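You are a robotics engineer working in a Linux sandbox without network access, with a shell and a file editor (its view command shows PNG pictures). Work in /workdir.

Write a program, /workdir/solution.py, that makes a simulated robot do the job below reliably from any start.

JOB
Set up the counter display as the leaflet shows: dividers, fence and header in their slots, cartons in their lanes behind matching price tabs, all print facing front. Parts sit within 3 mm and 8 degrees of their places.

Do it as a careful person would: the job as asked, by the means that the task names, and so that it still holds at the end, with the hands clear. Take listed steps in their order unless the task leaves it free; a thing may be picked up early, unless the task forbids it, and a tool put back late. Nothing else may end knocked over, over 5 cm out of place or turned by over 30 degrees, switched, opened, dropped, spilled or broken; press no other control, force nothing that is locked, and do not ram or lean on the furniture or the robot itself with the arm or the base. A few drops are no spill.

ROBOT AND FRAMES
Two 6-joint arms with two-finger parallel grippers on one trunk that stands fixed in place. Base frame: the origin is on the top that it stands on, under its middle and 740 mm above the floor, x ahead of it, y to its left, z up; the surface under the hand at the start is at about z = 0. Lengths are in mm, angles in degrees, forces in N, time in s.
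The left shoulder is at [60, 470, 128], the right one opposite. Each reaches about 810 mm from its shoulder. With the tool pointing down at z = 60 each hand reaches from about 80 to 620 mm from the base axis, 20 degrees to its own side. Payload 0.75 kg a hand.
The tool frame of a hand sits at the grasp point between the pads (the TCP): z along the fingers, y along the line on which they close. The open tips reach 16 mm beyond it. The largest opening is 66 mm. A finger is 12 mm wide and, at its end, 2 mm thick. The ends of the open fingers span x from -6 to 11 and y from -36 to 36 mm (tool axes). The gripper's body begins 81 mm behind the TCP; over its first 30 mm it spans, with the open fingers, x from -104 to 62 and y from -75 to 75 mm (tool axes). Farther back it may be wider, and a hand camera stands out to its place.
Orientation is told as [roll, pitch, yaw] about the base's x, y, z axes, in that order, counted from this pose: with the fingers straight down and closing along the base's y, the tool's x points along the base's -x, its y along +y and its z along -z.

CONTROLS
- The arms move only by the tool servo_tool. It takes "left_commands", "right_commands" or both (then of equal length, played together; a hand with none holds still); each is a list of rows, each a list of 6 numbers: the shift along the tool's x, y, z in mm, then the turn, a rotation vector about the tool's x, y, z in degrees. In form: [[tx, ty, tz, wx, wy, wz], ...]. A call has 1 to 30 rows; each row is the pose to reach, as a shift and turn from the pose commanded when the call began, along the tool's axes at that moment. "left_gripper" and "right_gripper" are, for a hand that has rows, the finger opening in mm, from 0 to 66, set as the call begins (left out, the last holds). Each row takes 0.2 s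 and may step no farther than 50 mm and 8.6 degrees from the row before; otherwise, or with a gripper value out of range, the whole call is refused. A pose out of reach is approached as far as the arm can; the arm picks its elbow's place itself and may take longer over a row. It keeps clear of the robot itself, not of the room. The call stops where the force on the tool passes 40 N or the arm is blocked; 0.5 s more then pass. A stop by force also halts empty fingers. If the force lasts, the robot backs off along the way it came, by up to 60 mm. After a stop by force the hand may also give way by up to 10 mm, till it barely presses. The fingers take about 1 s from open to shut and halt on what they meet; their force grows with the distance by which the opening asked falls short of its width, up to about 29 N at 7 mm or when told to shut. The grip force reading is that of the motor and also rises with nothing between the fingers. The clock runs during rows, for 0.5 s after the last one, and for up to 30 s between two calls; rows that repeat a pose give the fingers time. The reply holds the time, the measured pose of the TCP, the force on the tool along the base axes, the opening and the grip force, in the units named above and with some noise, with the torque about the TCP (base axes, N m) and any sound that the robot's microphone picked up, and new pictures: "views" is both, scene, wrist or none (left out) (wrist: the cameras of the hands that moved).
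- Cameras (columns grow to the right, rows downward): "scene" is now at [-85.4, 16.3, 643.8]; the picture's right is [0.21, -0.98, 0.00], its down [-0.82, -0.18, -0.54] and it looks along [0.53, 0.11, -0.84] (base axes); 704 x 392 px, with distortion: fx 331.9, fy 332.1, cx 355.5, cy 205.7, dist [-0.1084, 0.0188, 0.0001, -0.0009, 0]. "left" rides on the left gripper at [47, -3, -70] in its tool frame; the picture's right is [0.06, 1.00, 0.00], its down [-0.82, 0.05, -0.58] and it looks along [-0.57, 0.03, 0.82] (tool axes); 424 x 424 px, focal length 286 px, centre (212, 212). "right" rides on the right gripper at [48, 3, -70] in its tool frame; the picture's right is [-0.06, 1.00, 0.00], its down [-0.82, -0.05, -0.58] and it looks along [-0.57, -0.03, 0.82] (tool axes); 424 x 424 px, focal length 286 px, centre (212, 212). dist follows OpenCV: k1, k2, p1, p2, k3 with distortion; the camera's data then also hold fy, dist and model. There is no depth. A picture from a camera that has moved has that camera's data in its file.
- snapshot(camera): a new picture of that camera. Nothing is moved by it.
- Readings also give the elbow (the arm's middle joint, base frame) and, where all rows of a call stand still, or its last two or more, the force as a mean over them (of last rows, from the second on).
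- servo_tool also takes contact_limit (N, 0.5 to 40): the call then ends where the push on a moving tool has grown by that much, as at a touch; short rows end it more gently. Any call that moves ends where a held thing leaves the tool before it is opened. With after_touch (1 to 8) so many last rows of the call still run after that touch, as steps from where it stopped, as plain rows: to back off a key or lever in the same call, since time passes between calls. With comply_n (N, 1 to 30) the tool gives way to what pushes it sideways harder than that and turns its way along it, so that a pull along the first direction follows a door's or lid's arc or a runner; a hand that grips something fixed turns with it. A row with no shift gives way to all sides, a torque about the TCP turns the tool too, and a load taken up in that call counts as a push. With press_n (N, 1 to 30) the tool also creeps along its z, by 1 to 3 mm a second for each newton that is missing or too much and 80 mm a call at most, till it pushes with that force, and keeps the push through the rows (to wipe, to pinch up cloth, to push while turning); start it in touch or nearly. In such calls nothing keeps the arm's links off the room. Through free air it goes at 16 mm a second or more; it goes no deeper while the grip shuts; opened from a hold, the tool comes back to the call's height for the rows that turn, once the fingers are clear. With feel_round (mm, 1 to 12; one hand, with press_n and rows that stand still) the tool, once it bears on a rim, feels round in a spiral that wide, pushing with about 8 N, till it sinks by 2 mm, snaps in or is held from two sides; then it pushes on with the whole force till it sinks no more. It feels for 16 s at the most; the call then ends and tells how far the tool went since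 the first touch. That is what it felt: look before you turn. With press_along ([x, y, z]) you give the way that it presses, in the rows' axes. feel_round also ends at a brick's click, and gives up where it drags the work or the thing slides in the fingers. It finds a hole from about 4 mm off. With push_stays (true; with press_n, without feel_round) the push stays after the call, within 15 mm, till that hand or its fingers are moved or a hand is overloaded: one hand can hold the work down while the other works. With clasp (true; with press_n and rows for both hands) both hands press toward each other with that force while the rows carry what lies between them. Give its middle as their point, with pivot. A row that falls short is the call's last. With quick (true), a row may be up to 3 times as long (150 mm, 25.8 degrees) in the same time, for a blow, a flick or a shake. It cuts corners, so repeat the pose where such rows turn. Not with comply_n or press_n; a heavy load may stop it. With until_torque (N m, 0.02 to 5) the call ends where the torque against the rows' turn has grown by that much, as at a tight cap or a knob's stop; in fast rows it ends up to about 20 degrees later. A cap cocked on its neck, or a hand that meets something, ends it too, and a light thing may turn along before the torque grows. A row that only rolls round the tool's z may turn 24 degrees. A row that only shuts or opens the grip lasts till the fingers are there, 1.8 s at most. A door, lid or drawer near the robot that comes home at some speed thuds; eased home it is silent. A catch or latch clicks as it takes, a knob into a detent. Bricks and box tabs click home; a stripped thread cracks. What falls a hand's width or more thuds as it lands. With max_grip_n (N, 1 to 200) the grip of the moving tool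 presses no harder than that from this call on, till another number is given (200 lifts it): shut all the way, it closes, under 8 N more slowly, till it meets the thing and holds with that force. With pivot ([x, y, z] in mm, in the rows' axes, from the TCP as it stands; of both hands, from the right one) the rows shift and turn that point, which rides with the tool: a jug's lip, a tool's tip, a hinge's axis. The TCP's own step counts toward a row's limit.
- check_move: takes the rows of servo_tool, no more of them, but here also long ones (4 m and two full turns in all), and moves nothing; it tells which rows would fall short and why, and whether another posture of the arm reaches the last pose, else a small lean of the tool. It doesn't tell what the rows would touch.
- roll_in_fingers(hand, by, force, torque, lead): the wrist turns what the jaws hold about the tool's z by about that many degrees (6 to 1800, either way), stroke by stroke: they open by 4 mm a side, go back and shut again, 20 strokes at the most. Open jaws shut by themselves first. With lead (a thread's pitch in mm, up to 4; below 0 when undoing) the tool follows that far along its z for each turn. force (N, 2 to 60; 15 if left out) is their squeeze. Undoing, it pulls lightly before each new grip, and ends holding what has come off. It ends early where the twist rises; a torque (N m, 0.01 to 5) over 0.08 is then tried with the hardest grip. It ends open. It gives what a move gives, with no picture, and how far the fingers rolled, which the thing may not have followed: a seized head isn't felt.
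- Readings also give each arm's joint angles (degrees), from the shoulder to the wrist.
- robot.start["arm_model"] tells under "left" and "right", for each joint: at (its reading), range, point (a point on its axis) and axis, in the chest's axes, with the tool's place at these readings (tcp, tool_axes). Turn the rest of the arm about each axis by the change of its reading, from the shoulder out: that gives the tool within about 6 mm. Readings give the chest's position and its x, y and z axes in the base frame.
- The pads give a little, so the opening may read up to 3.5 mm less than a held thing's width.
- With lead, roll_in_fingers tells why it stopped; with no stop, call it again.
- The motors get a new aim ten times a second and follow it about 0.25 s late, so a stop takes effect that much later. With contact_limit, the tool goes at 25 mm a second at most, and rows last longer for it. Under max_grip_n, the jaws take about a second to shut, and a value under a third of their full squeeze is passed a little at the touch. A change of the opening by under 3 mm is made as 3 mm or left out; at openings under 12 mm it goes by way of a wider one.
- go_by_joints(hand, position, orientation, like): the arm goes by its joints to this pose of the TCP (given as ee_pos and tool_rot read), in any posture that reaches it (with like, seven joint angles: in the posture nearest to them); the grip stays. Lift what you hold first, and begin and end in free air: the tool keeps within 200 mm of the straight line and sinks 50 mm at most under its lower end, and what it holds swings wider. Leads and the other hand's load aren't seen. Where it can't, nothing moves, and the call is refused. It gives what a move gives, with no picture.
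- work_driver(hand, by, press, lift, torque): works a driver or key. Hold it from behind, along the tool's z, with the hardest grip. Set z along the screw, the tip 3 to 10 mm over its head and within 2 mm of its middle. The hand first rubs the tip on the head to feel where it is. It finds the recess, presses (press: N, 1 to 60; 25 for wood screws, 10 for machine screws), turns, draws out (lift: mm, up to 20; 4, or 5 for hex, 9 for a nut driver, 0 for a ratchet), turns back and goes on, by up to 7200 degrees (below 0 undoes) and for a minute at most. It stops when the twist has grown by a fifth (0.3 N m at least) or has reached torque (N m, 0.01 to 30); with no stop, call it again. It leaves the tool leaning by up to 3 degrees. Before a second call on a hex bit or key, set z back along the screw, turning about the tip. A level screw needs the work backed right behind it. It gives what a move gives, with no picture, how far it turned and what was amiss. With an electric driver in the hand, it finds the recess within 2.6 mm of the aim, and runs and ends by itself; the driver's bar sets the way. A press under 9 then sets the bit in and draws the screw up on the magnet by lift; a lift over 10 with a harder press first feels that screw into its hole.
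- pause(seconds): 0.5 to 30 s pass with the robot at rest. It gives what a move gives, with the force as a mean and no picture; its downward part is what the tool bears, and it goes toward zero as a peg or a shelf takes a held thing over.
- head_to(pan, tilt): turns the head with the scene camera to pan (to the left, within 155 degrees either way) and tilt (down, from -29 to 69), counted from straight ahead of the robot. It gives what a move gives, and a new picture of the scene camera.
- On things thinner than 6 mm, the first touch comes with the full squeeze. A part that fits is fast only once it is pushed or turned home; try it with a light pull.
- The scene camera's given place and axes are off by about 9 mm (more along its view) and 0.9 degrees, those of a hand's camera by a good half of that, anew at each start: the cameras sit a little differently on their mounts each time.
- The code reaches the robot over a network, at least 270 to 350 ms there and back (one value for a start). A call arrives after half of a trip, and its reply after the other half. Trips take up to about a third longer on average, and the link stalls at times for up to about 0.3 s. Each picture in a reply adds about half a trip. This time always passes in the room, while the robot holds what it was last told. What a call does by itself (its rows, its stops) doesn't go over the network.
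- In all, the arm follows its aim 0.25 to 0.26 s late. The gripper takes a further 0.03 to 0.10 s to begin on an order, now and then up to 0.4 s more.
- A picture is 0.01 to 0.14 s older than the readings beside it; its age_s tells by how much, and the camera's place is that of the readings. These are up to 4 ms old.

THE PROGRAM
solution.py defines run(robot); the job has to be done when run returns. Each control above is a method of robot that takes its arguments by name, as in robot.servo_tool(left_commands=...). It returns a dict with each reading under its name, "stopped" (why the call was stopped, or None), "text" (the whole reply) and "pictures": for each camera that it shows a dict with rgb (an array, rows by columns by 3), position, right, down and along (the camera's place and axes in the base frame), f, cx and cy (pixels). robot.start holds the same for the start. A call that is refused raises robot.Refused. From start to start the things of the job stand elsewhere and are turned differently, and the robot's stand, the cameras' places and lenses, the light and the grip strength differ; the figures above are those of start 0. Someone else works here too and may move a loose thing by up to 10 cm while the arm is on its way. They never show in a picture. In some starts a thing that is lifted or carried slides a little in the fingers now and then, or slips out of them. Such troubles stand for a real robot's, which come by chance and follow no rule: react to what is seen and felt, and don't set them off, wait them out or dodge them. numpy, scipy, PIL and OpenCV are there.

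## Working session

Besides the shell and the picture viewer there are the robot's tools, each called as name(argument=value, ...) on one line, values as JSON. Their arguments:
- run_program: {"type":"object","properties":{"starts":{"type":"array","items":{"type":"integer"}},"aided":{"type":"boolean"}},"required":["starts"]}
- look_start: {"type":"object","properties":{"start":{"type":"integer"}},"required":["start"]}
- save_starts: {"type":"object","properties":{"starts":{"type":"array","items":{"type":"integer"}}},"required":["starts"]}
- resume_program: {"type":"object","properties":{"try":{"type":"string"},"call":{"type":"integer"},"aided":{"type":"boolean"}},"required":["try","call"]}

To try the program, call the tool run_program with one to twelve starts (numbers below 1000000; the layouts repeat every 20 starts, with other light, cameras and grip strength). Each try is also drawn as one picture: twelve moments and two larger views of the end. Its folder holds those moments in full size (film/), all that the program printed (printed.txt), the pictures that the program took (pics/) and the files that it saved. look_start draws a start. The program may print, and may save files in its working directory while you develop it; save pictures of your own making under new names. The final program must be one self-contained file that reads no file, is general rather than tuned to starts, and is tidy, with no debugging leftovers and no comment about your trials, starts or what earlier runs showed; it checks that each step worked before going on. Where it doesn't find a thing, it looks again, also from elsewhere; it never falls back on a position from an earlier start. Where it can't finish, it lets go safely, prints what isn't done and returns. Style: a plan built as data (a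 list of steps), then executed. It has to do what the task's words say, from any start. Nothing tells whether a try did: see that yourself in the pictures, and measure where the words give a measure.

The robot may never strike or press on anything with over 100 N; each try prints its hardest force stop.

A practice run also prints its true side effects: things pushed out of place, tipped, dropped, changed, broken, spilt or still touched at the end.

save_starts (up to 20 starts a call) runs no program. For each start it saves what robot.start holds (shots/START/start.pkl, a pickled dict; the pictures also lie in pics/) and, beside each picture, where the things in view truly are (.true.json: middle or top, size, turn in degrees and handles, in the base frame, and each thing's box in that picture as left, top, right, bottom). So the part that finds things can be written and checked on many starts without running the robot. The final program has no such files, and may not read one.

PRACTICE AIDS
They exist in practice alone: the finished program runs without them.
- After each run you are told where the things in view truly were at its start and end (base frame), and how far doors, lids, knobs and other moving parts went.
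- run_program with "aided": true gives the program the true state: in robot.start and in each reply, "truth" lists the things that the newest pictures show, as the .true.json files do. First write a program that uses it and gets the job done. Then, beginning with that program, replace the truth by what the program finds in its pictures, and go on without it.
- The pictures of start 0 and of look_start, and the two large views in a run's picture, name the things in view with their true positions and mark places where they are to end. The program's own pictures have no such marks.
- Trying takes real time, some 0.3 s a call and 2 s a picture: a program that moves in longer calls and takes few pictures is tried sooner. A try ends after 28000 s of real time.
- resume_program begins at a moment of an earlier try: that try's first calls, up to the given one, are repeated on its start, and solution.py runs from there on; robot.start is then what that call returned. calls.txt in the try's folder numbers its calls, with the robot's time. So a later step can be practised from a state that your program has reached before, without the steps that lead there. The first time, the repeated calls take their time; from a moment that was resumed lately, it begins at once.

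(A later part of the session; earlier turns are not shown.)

```bash
cd /workdir && cat src/c_vision.py
```

```text
# -------------------------------------------------------------------------------------------------------- seeing

# Samples along edges as a camera should see them: their places in the room and in the picture, the direction
# across the edge, and the change of the colour's logarithm in that direction (a unit vector, and its size).
Edges = namedtuple('Edges', 'points pixels across change contrast')
GRAINS = (1.5, 0.8, 0.4)  # mm between the samples of a print, from coarse to fine
DARK = 14  # added to a brightness before its logarithm is taken
Fit = namedtuple('Fit', 'share count information')  # share of the samples that met an edge, and how many did


class View:
    """A picture and the pose of its camera (x right, y down, z along the view)."""

    def __init__(self, picture, pose):
        self.pose = pose
        self.focal = np.array([picture['f'], picture.get('fy', picture['f'])])
        self.centre = np.array([picture['cx'], picture['cy']]) - 0.5
        rgb = np.asarray(picture['rgb'])
        self.free = np.zeros(rgb.shape[:2], np.uint8)  # pixels that show the room
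        self.free[3:-3, 3:-3] = 1
        if 'dist' in picture:
            lens = np.array([[self.focal[0], 0, self.centre[0]], [0, self.focal[1], self.centre[1]], [0, 0, 1]])
            rgb = cv2.undistort(rgb, lens, np.array(picture['dist'], float))
        self.image = cv2.GaussianBlur(rgb.astype(np.float32), (0, 0), 0.6)

    @lru_cache(maxsize=8)
    def softened(self, grain):
        """The picture's brightness, blurred to suit samples that lie grain mm apart close to the camera."""
        return cv2.GaussianBlur(self.image.sum(2).astype(float), (0, 0), 2 * grain)

    def project(self, points):
        local = apply(inv(self.pose), points)
        return local[..., :2] / np.maximum(local[..., 2:], 1e-3) * self.focal + self.centre, local[..., 2]

    def rays(self, pixels):
        return np.c_[(pixels - self.centre) / self.focal, np.ones(len(pixels))] @ self.pose[:3, :3].T

    def at_height(self, pixel, z):
        ray = self.rays(np.array([pixel], float))[0]
        return self.pose[:3, 3] + ray * (z - self.pose[2, 3]) / min(ray[2], -1e-3)

    def read(self, image, pixels):
        """An image's values at the nearest pixels."""
        columns = (pixels[..., 0] + 0.5).clip(0, image.shape[1] - 1).astype(int)
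        return image[(pixels[..., 1] + 0.5).clip(0, image.shape[0] - 1).astype(int), columns]

    def cast(self, bodies, pixels):
        """What should show at these pixels: depth, body, box, colour, and how far the face looks up."""
        rays, n = self.rays(pixels), len(pixels)
        depth, owner, boxes, facing = np.full(n, np.inf), np.full(n, -1), np.zeros(n, int), np.ones(n)
        colour = np.tile(np.array(COLOURS['table'], float), (n, 1))
        for index, body in enumerate(bodies):
            far, box, normal = body.cast(self.pose[:3, 3], rays)
            hit = far < depth
            depth[hit], owner[hit], boxes[hit], facing[hit] = far[hit], index, box[hit], normal[hit].clip(0)
            colour[hit] = body.colours[box[hit]]
        return depth, owner, boxes, colour, facing

    def edges(self, bodies, wanted, spacing=5.0):
        """The edges of the wanted bodies that should be seen among all the bodies."""
        rows = []
        for body in wanted:
            rims = body.rims
            toward = apply(inv(body.pose), self.pose[:3, 3]) - rims[:, :3]
            rims = rims[((rims[:, 6:9] * toward).sum(1) > 0) | ((rims[:, 9:12] * toward).sum(1) > 0)]
            points = apply(body.pose, rims[:, :3])
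            pixels, depth = self.project(points)
            along = self.project(points + rims[:, 3:6] @ body.pose[:3, :3].T)[0] - pixels
            length = norm(along, axis=1) + 1e-9
            keep = (depth > 15) & (self.read(self.free, pixels) > 0)
            keep &= rims[:, 13] * length > 1.2 * norm(rims[:, 3:6], axis=1)
            dense = np.where(rims[:, 14] < 0.3 * rims[:, 14].max(initial=0), 2, 1)  # short edges count double
            keep &= np.diff(np.floor(np.cumsum(length * keep * dense) / spacing), prepend=0) > 0
            rows.append(np.c_[points, pixels, along[:, 1] / length, -along[:, 0] / length, depth,
                              np.full(len(rims), bodies.index(body)), rims[:, 12]][keep])
        rows = np.vstack(rows)
        n, pixels, across = len(rows), rows[:, 3:5], rows[:, 5:7]
        seen = self.cast(bodies, np.vstack([pixels, pixels - 1.3 * across, pixels + 1.3 * across]))
        depth, owner, box, colour, facing = (values.reshape(3, n, *values.shape[1:]) for values in seen)
        own = (owner == rows[:, 8]) & (box == rows[:, 9])
        shade = np.where(colour[..., 2] > 180, 0.75, 0.56)  # of a side face against a top face
        before, after = np.log(colour * (shade + (1 - shade) * facing)[..., None] + DARK)[1:]
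        size = norm(after - before, axis=1)
        # Between faces of one colour, only the rim of a top face can be relied on.
        sure = (colour[1] != colour[2]).any(1) | np.where(facing[1] > facing[2], own[1], own[2])
        keep = (depth[0] > rows[:, 7] - 0.4) & (own[1] | own[2]) & sure & (size > 0.3)
        return Edges(rows[keep, :3], pixels[keep], across[keep], (after - before)[keep] / size[keep, None], size[keep])

    def steps(self, edges, reach):
        """For each sample, the four likeliest colour steps within reach across it: offsets and merits."""
        if not len(edges.points):
            return np.zeros((0, 4)), np.zeros((0, 4))
        offsets = np.arange(-reach - 2, reach + 2.1, 0.5)
        line = edges.pixels[:, None] + offsets[:, None] * edges.across[:, None]
        along = edges.across[:, None, ::-1] * [1.2, -1.2]
        profile = sum(cv2.remap(self.image, (line + k * along).astype(np.float32), None, cv2.INTER_CUBIC,
                                borderMode=cv2.BORDER_REPLICATE) for k in (-1, 0, 1)).clip(0) / 3
        rise = ((profile[:, 2:] - profile[:, :-2]) * edges.change[:, None]).sum(2)
        a, b, c = rise[:, 1:-3], rise[:, 2:-2], rise[:, 3:-1]
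        peak = (b > a) & (b >= c) & (b > 2.5) & (self.read(self.free, line[:, 3:-3]) > 0)
        where = offsets[3:-3] + 0.25 * (a - c) / np.minimum(a - 2 * b + c, -1e-6)
        jump = np.log((profile[:, 6:] + DARK) / (profile[:, :-6] + DARK))
        size = (jump * edges.change[:, None]).sum(2)
        likeness = size / (norm(jump, axis=2) + 1e-6)
        merit = peak * (1.8 * size / edges.contrast[:, None]).clip(0, 1) * likeness.clip(0, 1) ** 2
        best = np.argsort(-merit, axis=1)[:, :4]
        return np.take_along_axis(where * peak, best, 1), np.take_along_axis(merit, best, 1)

    def slopes(self, edges, frame):
        """Pixels by which each sample moves across its edge, per mm and degree of the edges in a frame's axes."""
        local, across = apply(inv(self.pose), edges.points), edges.across * self.focal
        pull = np.c_[across, -(across * local[:, :2]).sum(1) / local[:, 2]] / local[:, 2:]
        pull = pull @ self.pose[:3, :3].T @ frame[:3, :3]
        return np.c_[pull, np.radians(np.cross(apply(inv(frame), edges.points), pull))]

    def scores(self, edges, moves, blur):
        """How well the edges suit the picture after each of many moves."""
        soft = cv2.GaussianBlur(np.log(self.image + DARK), (0, 0), blur)
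        gradient = np.dstack([np.gradient(soft, axis=1), np.gradient(soft, axis=0)]) * self.free[..., None] * 3.4 * blur
        weights = np.c_[edges.change * edges.across[:, :1], edges.change * edges.across[:, 1:]]
        weights = (weights / edges.contrast[:, None]).astype(np.float32)
        cameras = (inv(self.pose) @ moves)[:, :3].astype(np.float32)
        total = np.zeros(len(moves))
        for i in range(0, len(weights), 1 + len(weights) // 250):
            local = cameras @ np.append(edges.points[i], 1).astype(np.float32)
            pixels = local[:, :2] / np.maximum(local[:, 2:], 1) * self.focal + self.centre
            total += (self.read(gradient, pixels) @ weights[i]).clip(-0.3, 1)
        return total


def align(views, edges_in, move, frame, sigma, reaches=(8, 4, 2, 2), done=np.eye(4)):
    """Brings edges onto the pictures. move(D) moves them by D; sigma is how far off they may be, in frame's axes."""
    prior = np.diag(1 / np.array(sigma, float) ** 2)
    for reach in reaches:
        edges = [edges_in(view) for view in views]
        slopes = np.vstack([view.slopes(e, frame) for view, e in zip(views, edges)])
        where, merit = map(np.vstack, zip(*[view.steps(e, reach) for view, e in zip(views, edges)]))
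        so_far, step = six(inv(frame) @ done @ frame), np.zeros(6)
        for width in np.geomspace(0.6 * reach, max(0.6, 0.2 * reach), 6):
            votes = merit * np.exp(-0.5 * ((where - (slopes @ step)[:, None]) / width) ** 2)
            total = votes.sum(1)
            weight = total / (total + 0.15) * merit.max(1) / max(width, 1) ** 2
            information = (slopes.T * weight) @ slopes
            pull = slopes.T @ (weight * (votes * where).sum(1) / (total + 1e-9))
            step = np.linalg.solve(information + prior, pull - prior @ so_far)
        change = frame @ motion(step) @ inv(frame)
        move(change)
        done = change @ done
    count = int((total > 0.25).sum())
    return Fit(count / max(len(total), 1), count, information)


def search(views, edges_in, frame, ranges, blur=2.2):
    """The move, out of a grid in frame's axes, after which the edges suit the pictures best."""
    moves = frame @ motion(grid(*ranges)) @ inv(frame)
    return moves[sum(view.scores(edges_in(view), moves, blur) for view in views).argmax()]


def fit_camera(view, bodies, wanted, frame, sigma, ranges=None):
    """Corrects a view's pose by the wanted bodies; with ranges, after a search in the camera's own axes."""
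    def edges_in(seen):
        return seen.edges(bodies, wanted)

    def move(change):
        view.pose = inv(change) @ view.pose

    jump = search([view], edges_in, view.pose, ranges) if ranges else np.eye(4)
    move(jump)
    return align([view], edges_in, move, frame, sigma, (10, 5, 3, 2) if ranges else (5, 3, 2), jump)


def fit_body(body, views, bodies, frame, sigma, ranges=None):
    """Corrects a body's pose by its edges in the views; with ranges, after a search in frame's axes."""
    def edges_in(view):
        return view.edges(bodies, [body], 3.5)

    def move(change):
        body.pose = change @ body.pose

    jump = search(views, edges_in, frame, ranges) if ranges else np.eye(4)
    move(jump)
    return align(views, edges_in, move, frame, sigma, (6, 4, 2, 2), jump)


def top_print(view, part, pose, grain):
    """The print on a part's top as a view shows it for a pose of the part: details of about grain mm, normalised."""
    xs, ys = (np.arange(2 - half, half - 2, grain) for half in part.half[:2])
    points = np.dstack([*np.meshgrid(xs, ys), np.full((len(ys), len(xs)), part.half[2])])
    pixels = view.project(apply(pose, points))[0]
    image = ndimage.map_coordinates(view.softened(grain), pixels.T[::-1], order=1, mode='nearest')
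    detail = (image - cv2.GaussianBlur(image, (0, 0), 3)) * np.outer(np.hanning(len(xs)), np.hanning(len(ys))) ** 0.5
    return detail.ravel() / (norm(detail) + 1e-6)


def learn_print(part, view):
    part.prints = {grain: top_print(view, part, part.pose, grain) for grain in GRAINS}


def fit_print(part, view, frame, sigma, ranges):
    """Corrects a part's pose by the print on its top, as it was seen before; the share is how alike they are."""
    def moved(step):
        return frame @ motion(step) @ inv(frame) @ part.pose

    def misfit(step, grain):
        return top_print(view, part, moved(step), grain) - part.prints[grain]

    steps, prior = grid(*ranges), np.diag((0.03 / np.array(sigma, float)) ** 2)
    step = steps[np.argmin([norm(misfit(step, GRAINS[0])) for step in steps])].astype(float)
    for grain in np.repeat(GRAINS, 4):
        slopes = 5 * np.array([misfit(step + nudge, grain) - misfit(step - nudge, grain) for nudge in np.eye(6) / 10])
        step -= np.linalg.solve(slopes @ slopes.T + prior, slopes @ misfit(step, grain) + prior @ step)
    likeness = 1 - norm(misfit(step, GRAINS[-1])) ** 2
    part.pose = moved(step)
    return Fit(likeness, len(part.prints[GRAINS[0]]), None)


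def camera_pose(picture):
    """A picture's camera pose as the robot tells it."""
    T = shift(*picture['position'])
    T[:3, :3] = Rotation.from_matrix(np.array([picture['right'], picture['down'], picture['along']]).T).as_matrix()
    return T
```

```bash
cd /workdir && cat src/d_find.py src/e_arm.py
```

```text
# Hue, its tolerance, and the least saturation, in the plane of log(red / green) and log(blue / green).
HUES = {'red': (-5, 20, 0.4), 'orange': (-45, 20, 0.38), 'yellow': (-83, 14, 0.4), 'green': (-142, 22, 0.2),
        'teal': (181, 18, 0.14), 'purple': (58, 26, 0.17)}


def colour_masks(view, white):
    """For each colour the pixels that show it, given how white looks to this camera."""
    image = view.image * 212 / white + 8
    chroma = np.log(image[..., 0] / image[..., 1]) + 1j * np.log(image[..., 2] / image[..., 1])
    masks = {name: (np.abs(np.angle(chroma * np.exp(-1j * np.radians(hue)), deg=True)) < spread)
             & (np.abs(chroma) > least) for name, (hue, spread, least) in HUES.items()}
    masks['white'] = (np.abs(chroma) < 0.17) & (image[..., 1] > 118)
    masks['black'] = (np.abs(chroma) < 0.17) & (image[..., 1] < 75)
    return {name: mask & (view.free > 0) for name, mask in masks.items()}


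def filled(mask):
    return ndimage.binary_fill_holes(ndimage.binary_closing(mask, iterations=2))


def unlettered(view, masks, kind):
    """A copy of a view with the white print on the cartons of a kind painted over."""
    card = masks[kind.colour] | masks['green']
    letters = ndimage.binary_dilation(filled(card) & ~card, iterations=2)
    letters &= ndimage.binary_erosion(filled(card), iterations=2)
    plain = copy(view)
    plain.image = cv2.inpaint(view.image.astype(np.uint8), letters.astype(np.uint8), 3, cv2.INPAINT_TELEA)
    plain.image = plain.image.astype(np.float32)
    return plain


def outline(view, points, grow=0):
    """The pixels within the hull of some points."""
    mask = np.zeros(view.free.shape, np.uint8)
    pixels, depth = view.project(points)
    if (depth > 5).any():
        hull = cv2.convexHull((pixels[depth > 5].clip(-3000, 3000) * 16).astype(np.int32))
        cv2.fillConvexPoly(mask, hull, 1, shift=4)
    return cv2.dilate(mask, np.ones((2 * grow + 1, 2 * grow + 1), np.uint8)) > 0


def hide(view, bodies, grow):
    """Takes what lies behind some bodies out of a view's free pixels."""
    for body in bodies:
        for low, high in zip(body.low, body.high):
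            corners = low + np.indices((3, 3, 3)).reshape(3, -1).T / 2 * (high - low)
            view.free[outline(view, apply(body.pose, corners), grow)] = 0


def absence(view, masks, bodies, part):
    """The share of a part's pixels that show the bare mat or table instead."""
    inside = cv2.erode(outline(view, apply(part.pose, part.corners)).astype(np.uint8), np.ones((5, 5), np.uint8))
    pixels = np.argwhere(inside)[:, ::-1].astype(float)
    pixels = pixels[::1 + len(pixels) // 400]
    pixels = pixels[view.read(view.free, pixels) > 0]
    if len(pixels) < 25:
        return 0
    pixels = pixels[view.cast(bodies, pixels)[1] == bodies.index(part)]
    bare = ~filled(masks[part.kind.colour]) & ~np.any([masks[name] for name in (*HUES, 'black')], 0)
    return view.read(bare, pixels).sum() / max(len(pixels), 25)


def silhouette_match(view, evidence, box, corners):
    """Slides the outline of the corners about a box of the evidence; gives the best score and the outline's shift."""
    pixels = view.project(corners)[0]
    margin = 2 + int(3 * view.focal[0] / view.project(corners.mean(0))[1])
    origin = np.floor(pixels.min(0)).astype(int) - margin
    size = np.ceil(pixels.max(0)).astype(int) + margin - origin + 1
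    if size.max() > 900:
        return -1, (0, 0)
    inside = np.zeros(size[::-1], np.uint8)
    cv2.fillConvexPoly(inside, cv2.convexHull(((pixels - origin) * 16).astype(np.int32)), 255, cv2.LINE_AA, 4)
    inside = inside.astype(np.float32) / 255
    ring = cv2.dilate(inside, np.ones((2 * margin + 1, 2 * margin + 1), np.uint8)) - inside
    slack = np.maximum(np.array(box[2:]) - size, 0) // 2 + size // 4 + 3
    corner = origin - slack
    patch = cv2.warpAffine(evidence, np.float32([[1, 0, -corner[0]], [0, 1, -corner[1]]]), tuple(size + 2 * slack))
    score = cv2.matchTemplate(patch, inside, cv2.TM_CCORR) - cv2.matchTemplate(patch.clip(0), ring, cv2.TM_CCORR)
    _, best, _, at = cv2.minMaxLoc(score)
    return best / inside.sum(), np.array(at) - slack


def find_parts(view, masks, kind, known, ground, most):
    """Parts of a kind that a view shows and the known parts don't explain, the surest first.

    They are taken to stand upright; ground(point) is the height under a point, or None outside the work area.
    """
    own = masks[kind.colour] | (masks['green'] & (kind is HEADER))
    if kind is not DIVIDER:
        own = filled(own)
    evidence = np.where(own, 1, -1).astype(np.float32)
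    evidence[~own & (np.any([masks[name] for name in (*HUES, 'black')], 0) | (view.free == 0))] = 0
    for body in known:
        evidence[outline(view, apply(body.pose, body.shell), 2)] = 0
    probe, found = Part(kind, np.eye(4)), []
    yaws = np.arange(-90, 90, 3 if max(kind.size) > 100 else 10)
    while len(found) < most:
        _, _, boxes, middles = cv2.connectedComponentsWithStats((evidence > 0).astype(np.uint8))
        best = (0.3 if max(kind.size) > 50 else 0.15, None)
        for box, middle in zip(boxes[1:], middles[1:]):
            scale = view.focal[0] / view.project(view.at_height(middle, MAT))[1]
            if not 0.02 < box[4] / scale ** 2 / np.prod(sorted(kind.size)[1:]) < 12:
                continue
            under = ground(view.at_height(middle, MAT + probe.half[2]))
            for yaw in yaws if under is not None else []:
                probe.pose, z = turn('z', yaw), under + probe.half[2]
                centre = view.at_height(box[:2] + box[2:4] / 2, z)
                corners = apply(probe.pose, probe.corners) + centre
                if probe.thin:  # its foot is hidden in a rack
                    corners[:, 2] = corners[:, 2].clip(under + 7)
                score, slid = silhouette_match(view, evidence, box[:4], corners)
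                if score > best[0]:
                    best = score, shift(*view.at_height(box[:2] + box[2:4] / 2 + slid, z)) @ probe.pose
        if best[1] is None:
            break
        found.append(Part(kind, best[1]))
        evidence[outline(view, apply(best[1], probe.corners), 3)] = 0
    return found


def print_side(view, masks, bodies, part):
    """1 if the view shows the part's print where its pose has it, -1 if the part is the other way round, else 0."""
    x, y, z = part.half
    side = np.sign(apply(inv(part.pose), view.pose[:3, 3])[0])
    mark, depths = ('green', (6, 30)) if part.kind is HEADER else ('white', (7, 17)) if part.thin else ('green', (3, 12))
    points = [(side * x, across, z - depth) for across in np.linspace(-0.8, 0.8, 25) * y
              for depth in np.linspace(*depths, 8)]
    pixels = view.project(apply(part.pose, np.array(points)))[0]
    pixels = pixels[(view.read(view.free, pixels) > 0) & (view.cast(bodies, pixels)[1] == bodies.index(part))]
    if len(pixels) < 50:
        return 0
    marked, plain = (view.read(masks[name], pixels).mean() for name in (mark, part.kind.colour))
    return -side if marked > 0.12 else side if marked < 0.03 and plain > 0.7 else 0


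def fit_fallen(part, looks, others):
    """Finds how a carton lies, from its colour in several views with their masks; gives the share it explains."""
    rows = []
    for view, masks in looks:
        middle, depth = view.project(part.pose[:3, 3])
        pixels = middle + grid((110, 4), (110, 4)) * view.focal / depth
        pixels = pixels[view.read(view.free, pixels) > 0]
        far, _, _, colour, _ = view.cast(others, pixels)
        coloured = view.read(filled(masks[part.kind.colour] | masks['green']), pixels)
        plain = view.read(filled(masks[part.kind.colour]), pixels)
        votes = np.where(coloured, np.where((colour == part.colours[0]).all(1), 0, plain), -1)
        rows.append(np.c_[np.tile(view.pose[:3, 3], (len(pixels), 1)), view.rays(pixels), far, votes][votes != 0])
    rows = np.vstack(rows).astype(np.float32)
    half, chance = part.half.astype(np.float32)[:, None], np.random.default_rng(0)

    def scores(poses, rows):
        back = inv(poses)[:, :3].astype(np.float32)
        origins, rays = back[:, :, :3] @ rows[:, :3].T + back[:, :, 3:], back[:, :, :3] @ rows[:, 3:6].T + 1e-9
        middle, spread = -origins / rays, half / np.abs(rays)
        return ((middle - spread).max(1) < np.minimum((middle + spread).min(1), rows[:, 6])) @ rows[:, 7]

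    places = motion(np.c_[grid((90, 15), (90, 15), (60, 15)), np.zeros((13 * 13 * 9, 3))]) @ part.pose
    pose = places[scores(places, rows[::7]).argmax()]
    sideways = np.cross(pose[:3, 3] - rows[:, :3], rows[:, 3:6])
    rows = rows[norm(sideways, axis=1) < (norm(part.half) + 20) * norm(rows[:, 3:6], axis=1)]
    poses = pose @ motion(np.c_[np.zeros((300, 3)), Rotation.random(300, random_state=0).as_rotvec(degrees=True)])
    for spread in np.geomspace(6, 0.5, 24):
        poses = poses[np.argsort(-scores(poses, rows))[:60]]
        poses = np.vstack([poses, poses[0] @ QUARTER_TURNS,
                           poses.repeat(4, 0) @ motion(chance.normal(0, spread, (240, 6)) * (1, 1, 1, 2, 2, 2))])
    part.pose = poses[0]
    return scores(poses[:1], rows)[0] / max((rows[:, 7] > 0).sum(), 100)


def name_faces(part, looks, bodies):
    """Turns a carton's own frame by quarter turns till its print lies where the views show it."""
    face = np.c_[np.ones(13 * 13), grid((0.85, 0.14), (0.85, 0.14))]
    points, inked = [], []
    for (view, masks), side, axis in itertools.product(looks, (-1, 1), range(3)):
        spots = side * np.roll(face, axis, 1)
        toward = apply(inv(part.pose), view.pose[:3, 3]) - spots.mean(0) * part.half
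        if side * toward[axis] > 0.25 * norm(toward):
            pixels = view.project(apply(part.pose, spots * part.half))[0]
            seen = (view.read(view.free, pixels) > 0) & (view.cast(bodies, pixels)[1] == bodies.index(part))
            points.append(spots[seen])
            inked.append(~view.read(masks[part.kind.colour], pixels[seen]))

    def misfit(turned):
        spots = np.vstack(points) @ turned[:3, :3]
        cover = sum(mark[6] * ((spots >= mark[0:6:2]) & (spots <= mark[1:6:2])).all(1) for mark in CARTON_MARKS)
        return norm(cover - np.concatenate(inked))

    alike = [turned for turned in QUARTER_TURNS if norm(part.half @ np.abs(turned[:3, :3]) - part.half) < 4]
    part.pose = part.pose @ min(alike, key=misfit)


def finger_corners(gap, side):
    """Four corners of a finger's outline as its own camera sees it, in the tool frame."""
    corners = np.array([(-16.4, 4.0, -25), (-1.56, -0.12, 15.6), (8.1, 0.1, 16), (11.5, 2.2, -2)])
    return (corners + (0, gap / 2, 0)) * (1, side, 1)


def hide_fingers(view, mount, gap):
    """Takes the hand's own fingers out of a view's free pixels."""
    hidden = np.zeros_like(view.free)
    for side in (-1, 1):
        a, b, c, d = view.project(apply(view.pose @ inv(mount), finger_corners(gap, side)))[0]
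        inner, outer = (p + 900 * (q - p) / norm(q - p) for p, q in ((b, a), (c, d)))
        outer[1] = min(outer[1], c[1] + 80)  # the finger's root stands out beyond that line
        cv2.fillPoly(hidden, [np.array([inner, b, c, outer, (outer[0], inner[1])]).astype(np.int32)], 1)
    view.free[cv2.dilate(hidden, np.ones((11, 11), np.uint8)) > 0] = 0


def fit_mount(pictures, gap, mount):
    """The true pose of a hand's camera in the tool frame, from the fingers' outlines in its pictures."""
    views = [View(picture, mount) for picture in pictures]
    brightest = np.max([picture['rgb'] for picture in pictures], 0)  # only the fingers are dark in all of them
    steady = View({**pictures[0], 'rgb': brightest.clip(0.4 * np.percentile(brightest, 90))}, mount)

    def edges_in(view):
        points, across = [], []
        for side in (-1, 1):
            corners = finger_corners(gap, side)
            for a, b, first, last, count in zip(corners, corners[1:], (0.35, 0.2, 0.1), (0.95, 0.8, 0.9), (30, 8, 20)):
                along = np.subtract(*view.project(np.array([b, a]))[0])
                points.append(np.linspace(a + first * (b - a), a + last * (b - a), count))
                across.append(np.tile(side * along[::-1] * [1, -1] / norm(along), (count, 1)))
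        points = np.vstack(points)
        return Edges(points, view.project(points)[0], np.vstack(across), np.full((len(points), 3), 3 ** -0.5),
                     np.full(len(points), 0.8))

    def move(change):
        for view in views:
            view.pose = inv(change) @ view.pose

    jump = search([steady], edges_in, np.eye(4), ((18, 1), (15, 1), (18, 1.5), 0, 0, 0), 1.5)
    move(jump)
    align(views, edges_in, move, shift(*mount[:3, 3]), (5, 5, 5, 0.3, 0.3, 0.3), (6, 4, 2, 2), jump)
    return views[0].pose


# ---------------------------------------------------------------------------------------------------------- arms

SHOULDERS = {'left': (60, 470, 128), 'right': (60, -470, 128)}
DOWN = turn('y', 180)  # the tool pointing down, with its camera toward the robot
JOINT_AXES = 'zyyzyz'  # waist, shoulder, elbow, forearm roll, wrist pitch, wrist roll
LOWEST, HIGHEST = np.array([-150, -85, 29, -100, 18, -168]), np.array([150, 65, 160, 100, 121, 168])
PLAY = np.array([0.16, 0.7, 0.3, 0.08, 0.08, 0.08])  # by how much a moving joint trails its command
OPEN = 66
FOREARM = [(-35, 35, -35, 35, -300, 30, 'black')]

# How far off an arm may be: joint zeros, joint gains, sag under weight, the pose of its foot and of its hand.
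DOUBT = np.array([[3] * 6, [0.01] * 6, [0.01, 0.1, 0.2, 0.3, 0.2, 0.01], [20, 20, 1.5, 0.3, 0.3, 1],
                  [0.7, 0.7, 0.7, 0.3, 0.3, 0.3]])


def links(side, angles):
    """Poses of the six joints and of the tool."""
    poses = [shift(*SHOULDERS[side])]
    for axis, angle, offset in zip(JOINT_AXES, angles, (0, 0, (60, 0, 300), (0, 0, 300), 0, 0)):
        poses.append((poses[-1] @ shift(*offset) if offset else poses[-1]) @ turn(axis, angle))
    return poses[1:] + [poses[-1] @ shift(0, 0, 200)]


def joint_angles(side, tool):
    """Angles that put the tool at a pose, or stretch the arm toward it."""
    x, y, z = apply(tool, np.array([0, 0, -200])) - SHOULDERS[side]
    upper, crank = np.hypot(60, 300), np.arctan2(60, 300)
    reach = np.clip(norm([x, y, z]), 10, upper + 299.999)
    bend = np.arccos((reach ** 2 - upper ** 2 - 300 ** 2) / (600 * upper))
    lean = np.arctan2(np.hypot(x, y), z) - np.arccos((reach ** 2 + upper ** 2 - 300 ** 2) / (2 * upper * reach))
    waist, shoulder, elbow = np.degrees([np.arctan2(y, x), lean - crank, bend + crank])
    M = inv(turn('z', waist) @ turn('y', shoulder + elbow)) @ tool
    wrist = np.arctan2(M[1, 2], M[0, 2]), np.arccos(M[2, 2].clip(-1, 1)), np.arctan2(M[2, 1], -M[2, 0])
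    return np.array([waist, shoulder, elbow, *np.degrees(wrist)])


def error_terms(side, angles):
    """What each joint's zero, gain and sag are multiplied by."""
    poses = links(side, angles)
    centres = np.array([(poses[1] + poses[2]) / 2, (poses[2] + poses[3]) / 2, poses[5] @ shift(0, 0, 80)])[:, :3, 3]
    torques = [np.cross((centres[first:] - T[:3, 3]).sum(0), (0, 0, -0.009)) @ T[:3, 'xyz'.index(axis)]
               for T, axis, first in zip(poses, JOINT_AXES, (0, 0, 1, 1, 2, 2))]
    return np.array([np.ones(6), angles - (0, 15, 80, 0, 80, 0), torques])


@lru_cache
def hand_shell(gap):
    return Body(hand_boxes(gap), np.eye(4)).shell


def clearance(points, obstacles, limit=30):
    return min(body.distance(points, limit) for body in obstacles)


def width_in(part, grip):
    return part.kind.size[np.abs(grip[:3, 1]).argmax()]


class Arm:
    """One arm: its motors, a model of its errors learnt from pictures, and what it holds."""

    def __init__(self, robot, side):
        self.robot, self.side = robot, side
        self.inward = -1 if side == 'left' else 1
        self.note(robot.start)
        self.aim = self.reading  # the pose last commanded
        self.slack = np.zeros(6)  # command less reading, for joints in the middle of their play
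        self.told_mount = self.mount = inv(self.reading) @ camera_pose(robot.start['pictures'][side])
        self.errors = np.zeros_like(DOUBT)
        self.patch = np.eye(4)  # what the model left over at the last sighting
        self.sightings = []
        self.white = None  # how its camera shows white
        self.load, self.grip = None, None  # the part held, and the tool's pose in that part's frame
        self.forearm = Body(FOREARM, np.eye(4)).shell

    def note(self, reply):
        roll, pitch, yaw = reply[self.side + '_tool_rot']
        self.reading = shift(*reply[self.side + '_ee_pos']) @ turn('z', yaw) @ turn('y', pitch) @ turn('x', roll) @ DOWN
        self.angles = joint_angles(self.side, self.reading)
        self.gap, self.force = reply[self.side + '_finger_gap'], np.array(reply[self.side + '_ft_force'])

    # The model of its errors

    def foot(self):
        return shift(*SHOULDERS[self.side]) @ motion(self.errors[3]) @ inv(shift(*SHOULDERS[self.side]))

    def tool(self, angles=None):
        """Where the tool truly is at these motor angles, or now."""
        angles = self.angles if angles is None else angles
        angles = angles + (self.errors[:3] * error_terms(self.side, angles)).sum(0)
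        return self.patch @ self.foot() @ links(self.side, angles)[-1] @ motion(self.errors[4])

    def solve(self, tool):
        """Motor angles that truly put the tool at a pose, or None if it is out of reach."""
        angles = joint_angles(self.side, inv(self.patch @ self.foot()) @ tool @ inv(motion(self.errors[4])))
        motors = angles - (self.errors[:3] * error_terms(self.side, angles - self.errors[0])).sum(0)
        return motors if angles[2] > 20 and ((motors > LOWEST) & (motors < HIGHEST)).all() else None

    def learn(self, angles, tool, information):
        """Fits the model to all sightings of the tool; information is that of this one, in the tool's axes."""
        spread = inv(information + 1e-4 * np.eye(6)) + np.diag([0.3, 0.3, 0.3, 0.1, 0.1, 0.1]) ** 2
        self.sightings.append((angles, error_terms(self.side, angles), tool, inv(spread)))
        for _ in range(3 if len(self.sightings) < 12 else 1):
            normal, pull = np.diag(DOUBT.ravel() ** -2), -self.errors.ravel() / DOUBT.ravel() ** 2
            foot, hand = self.foot(), motion(self.errors[4])
            for motors, terms, seen, weight in self.sightings:
                poses = foot @ links(self.side, motors + (self.errors[:3] * terms).sum(0))
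                back = inv(poses[-1] @ hand)
                turns = [(back @ T, 'xyz'.index(axis)) for T, axis in zip(poses, JOINT_AXES)]
                base = back @ foot @ shift(*SHOULDERS[self.side])
                turns += [(base, axis) for axis in range(3)]
                axes, points = (np.array([T[:3, axis if k else 3] for T, axis in turns]) for k in (1, 0))
                spins = np.c_[np.radians(np.cross(points, axes)), axes].T
                slopes = np.hstack([*(spins[:, :6] * row for row in terms), np.r_[base[:3, :3], np.zeros((3, 3))],
                                    spins[:, 6:], np.eye(6)])
                miss = six(back @ seen)
                weight = weight / (1 + miss @ weight @ miss / 25) if len(self.sightings) > 12 else weight
                normal += slopes.T @ weight @ slopes
                pull += slopes.T @ weight @ miss
            self.errors += np.linalg.solve(normal, pull).reshape(DOUBT.shape)
        self.patch = motion(six(tool @ inv(self.tool(angles)) @ self.patch))

    # Its shape

    def bodies(self, angles=None):
        angles = self.angles if angles is None else angles
        return [Body(hand_boxes(self.gap), self.tool(angles)), Body(FOREARM, links(self.side, angles)[3])]

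    def points(self, angles, gap, load=None, grip=None):
        """Points all over the hand, the forearm and a load."""
        tool = self.tool(angles)
        points = [apply(tool, hand_shell(round(gap))), apply(links(self.side, angles)[3], self.forearm)]
        return np.vstack(points + ([apply(tool @ inv(grip), load.shell)] if load else []))

    def picture(self):
        picture = self.robot.snapshot(camera=self.side)['pictures'][self.side]
        self.reading = camera_pose(picture) @ inv(self.told_mount)
        self.angles = joint_angles(self.side, self.reading)
        return picture

    def view(self, picture, angles=None):
        """A picture of the hand's camera, placed where the model has that camera."""
        view = View(picture, self.tool(angles) @ self.mount)
        hide_fingers(view, self.mount, self.gap)
        return view

    def aimed(self, turned, point, distance):
        """The tool's pose, turned as given, from which its camera looks at a point."""
        return shift(*point - apply(turned @ self.mount, np.array([0, 0, distance]))) @ turned

    # Its moves

    def send(self, poses, **options):
        """Commands tool poses, as the motors read them, row by row."""
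        while poses:
            rows = [six(inv(self.aim) @ pose) for pose in poses[:30]]
            rows = list(itertools.takewhile(lambda row: norm(row[3:]) < 165, rows))
            try:
                reply = self.robot.servo_tool(**{self.side + '_commands': np.array(rows).tolist()}, **options)
            except self.robot.Refused as refusal:
                raise Setback(f'a move was refused: {refusal}')
            self.note(reply)
            self.aim, poses = poses[len(rows) - 1], poses[len(rows):]
            trouble = reply['stopped'] or next((key for key in reply if 'out of reach' in key), None)
            if trouble:
                self.aim = self.reading
            if self.load:
                part, part.pose = self.load, self.tool() @ inv(self.grip)
                if 'left the tool' in str(trouble) or self.gap < 0.3 * width_in(part, self.grip):
                    self.load = None
                    raise Slip(part)
            if trouble:
                raise Setback(f'the {self.side} arm stopped: {trouble}')

    def commands(self, waypoints, pace, ease=False):
        """Poses that lead the joints through waypoints at about pace mm a row, ahead of them by their play."""
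        poses, here = [], self.angles
        for there in waypoints:
            distance, angle = apart(links(self.side, here)[-1], links(self.side, there)[-1])
            count = max(distance / pace, angle / 7, np.abs(there - here).max() / 7) * (1.6 if ease else 1)
            shares = np.linspace(0, 1, int(count) + 2)[1:]
            shares = (1 - np.cos(np.pi * shares)) / 2 if ease else shares
            lead = self.slack + PLAY * np.clip((there - here) / 0.05, -1, 1)
            poses += [links(self.side, here + share * (there - here) + lead)[-1] for share in shares]
            here = there
        filled = [self.aim]
        for pose in poses:
            step = six(inv(filled[-1]) @ pose)
            count = int(max(norm(step[:3]) / 46, norm(step[3:]) / 8)) + 1
            filled += [filled[-1] @ motion(step * (i + 1) / count) for i in range(count)]
        return filled[1:]

    def move(self, waypoints, pace, ease=False, free=True, **options):
        """Goes through waypoints of motor angles; a move through free air also tells about the joints' slack."""
        before = ([self.angles] + waypoints)[-2]
        self.send(self.commands(waypoints, pace, ease), **options)
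        if free and norm(self.force) < 10:
            lead = joint_angles(self.side, self.aim) - self.angles - PLAY * np.sign(waypoints[-1] - before)
            self.slack += 0.5 * (lead - self.slack) * (np.abs(waypoints[-1] - before) > 0.05)

    def line(self, goal):
        """Waypoints along the straight way to a pose."""
        start = self.tool()
        step = six(inv(start) @ goal)
        count = int(norm(step[:3]) / 20) + 1
        waypoints = [self.solve(start @ motion(step * (i + 1) / count)) for i in range(count)]
        if any(angles is None for angles in waypoints):
            raise Setback(f"a place is out of the {self.side} arm's reach")
        return waypoints

    def glide(self, goal, pace=4.0, free=True):
        """Goes slowly and straight to a pose."""
        self.move(self.line(goal), pace, free=free)

    def settle(self, goal, within, tries=4):
        """Glides to a pose and corrects till the tool is within so much of it sideways."""
        for _ in range(tries):
            self.glide(goal, 3)
            off = (self.tool() - goal)[:3, 3]
            if off[2] > 3 and self.force[2] > 10:
                raise Setback(f'the {self.side} hand met something on its way down')
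            if np.hypot(*off[:2]) < within and abs(off[2]) < 1.5:
                return

    def feel(self, goal, sway):
        """Creeps to a pose while circling ever wider about the way, so that a part finds past a rim."""
        poses = self.commands(self.line(goal), max(apart(self.tool(), goal)[0], 0.1) / 29)
        shares = np.linspace(0, 1, len(poses))
        radii = sway * np.minimum(1.5 * shares, 6 * (1 - shares)).clip(0, 1)
        self.send([shift(radius * np.cos(1.1 * i), radius * np.sin(1.1 * i), 0) @ pose
                   for i, (radius, pose) in enumerate(zip(radii, poses))])

    def set_gap(self, gap, force=200, rows=1):
        self.send([self.aim] * rows, **{self.side + '_gripper': gap, 'max_grip_n': force})

    def raised(self, angles, height):
        """Motor angles with the tool straight above at a height, drawn in as far as the arm's reach needs."""
        tool = self.tool(angles)
        toward = np.r_[SHOULDERS[self.side][:2] - tool[:2, 3], 0]
        for share in np.arange(0, 0.4, 0.02):
            found = self.solve(shift(*share * toward) @ up(tool, height - tool[2, 3]))
            if found is not None:
                return found
        return angles

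    def travel(self, goal, obstacles, margin=14, least=5, **options):
        """Goes to a pose by the lowest way that keeps the hand and its load clear, by the margin if it can."""
        start, end = self.angles, self.solve(goal)
        if end is None:
            raise Setback(f"a place is out of the {self.side} arm's reach")
        gap = max(self.gap, options.get(self.side + '_gripper', 0))

        def room(angles):
            return clearance(self.points(angles, gap, self.load, self.grip), obstacles, margin)

        def tightest(a, b, need):
            count = int(max(apart(self.tool(a), self.tool(b))[0] / 14, np.abs(b - a).max() / 5)) + 2
            spare = 0
            for angles in np.linspace(a, b, count)[1:-1]:
                spare = min(spare, room(angles) - need)
                if spare < least - margin:
                    break
            return spare

        def ways():
            yield [start, end]
            top = max(self.tool(start)[2, 3], goal[2, 3])
            for rise in (0, 20, 45, 75, 110, 150, 200):
                yield [self.raised(start, top + rise), self.raised(end, top + rise)]
            a, b = (self.raised(angles, max(top, 220)) for angles in (start, end))
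            for share in (0.7, 0.4):  # the wrist turns while the arm is swung outward
                yield [a, a * (share, 1, 1, 1, 1, 1), b * (share, 1, 1, 1, 1, 1), b]

        first, last, best = room(start) - 2, room(end) - 2, (-np.inf, None)
        for index, way in enumerate(ways()):
            near = index == 0 and apart(self.tool(start), goal)[0] < 80
            spare = min(*(tightest(a, b, min(first, last) if near else margin) for a, b in zip(way, way[1:])),
                        tightest(start, way[0], first), tightest(way[-1], end, last))
            if spare > best[0]:
                best = spare, way + [end]
            if spare >= 0:
                break
        if best[0] < least - margin:
            raise Setback(f'no clear way for the {self.side} arm')
        waypoints = [b for a, b in zip([start] + best[1], best[1]) if np.abs(b - a).max() > 0.3] or [end]
        self.move(waypoints, 40, ease=True, **options)
```

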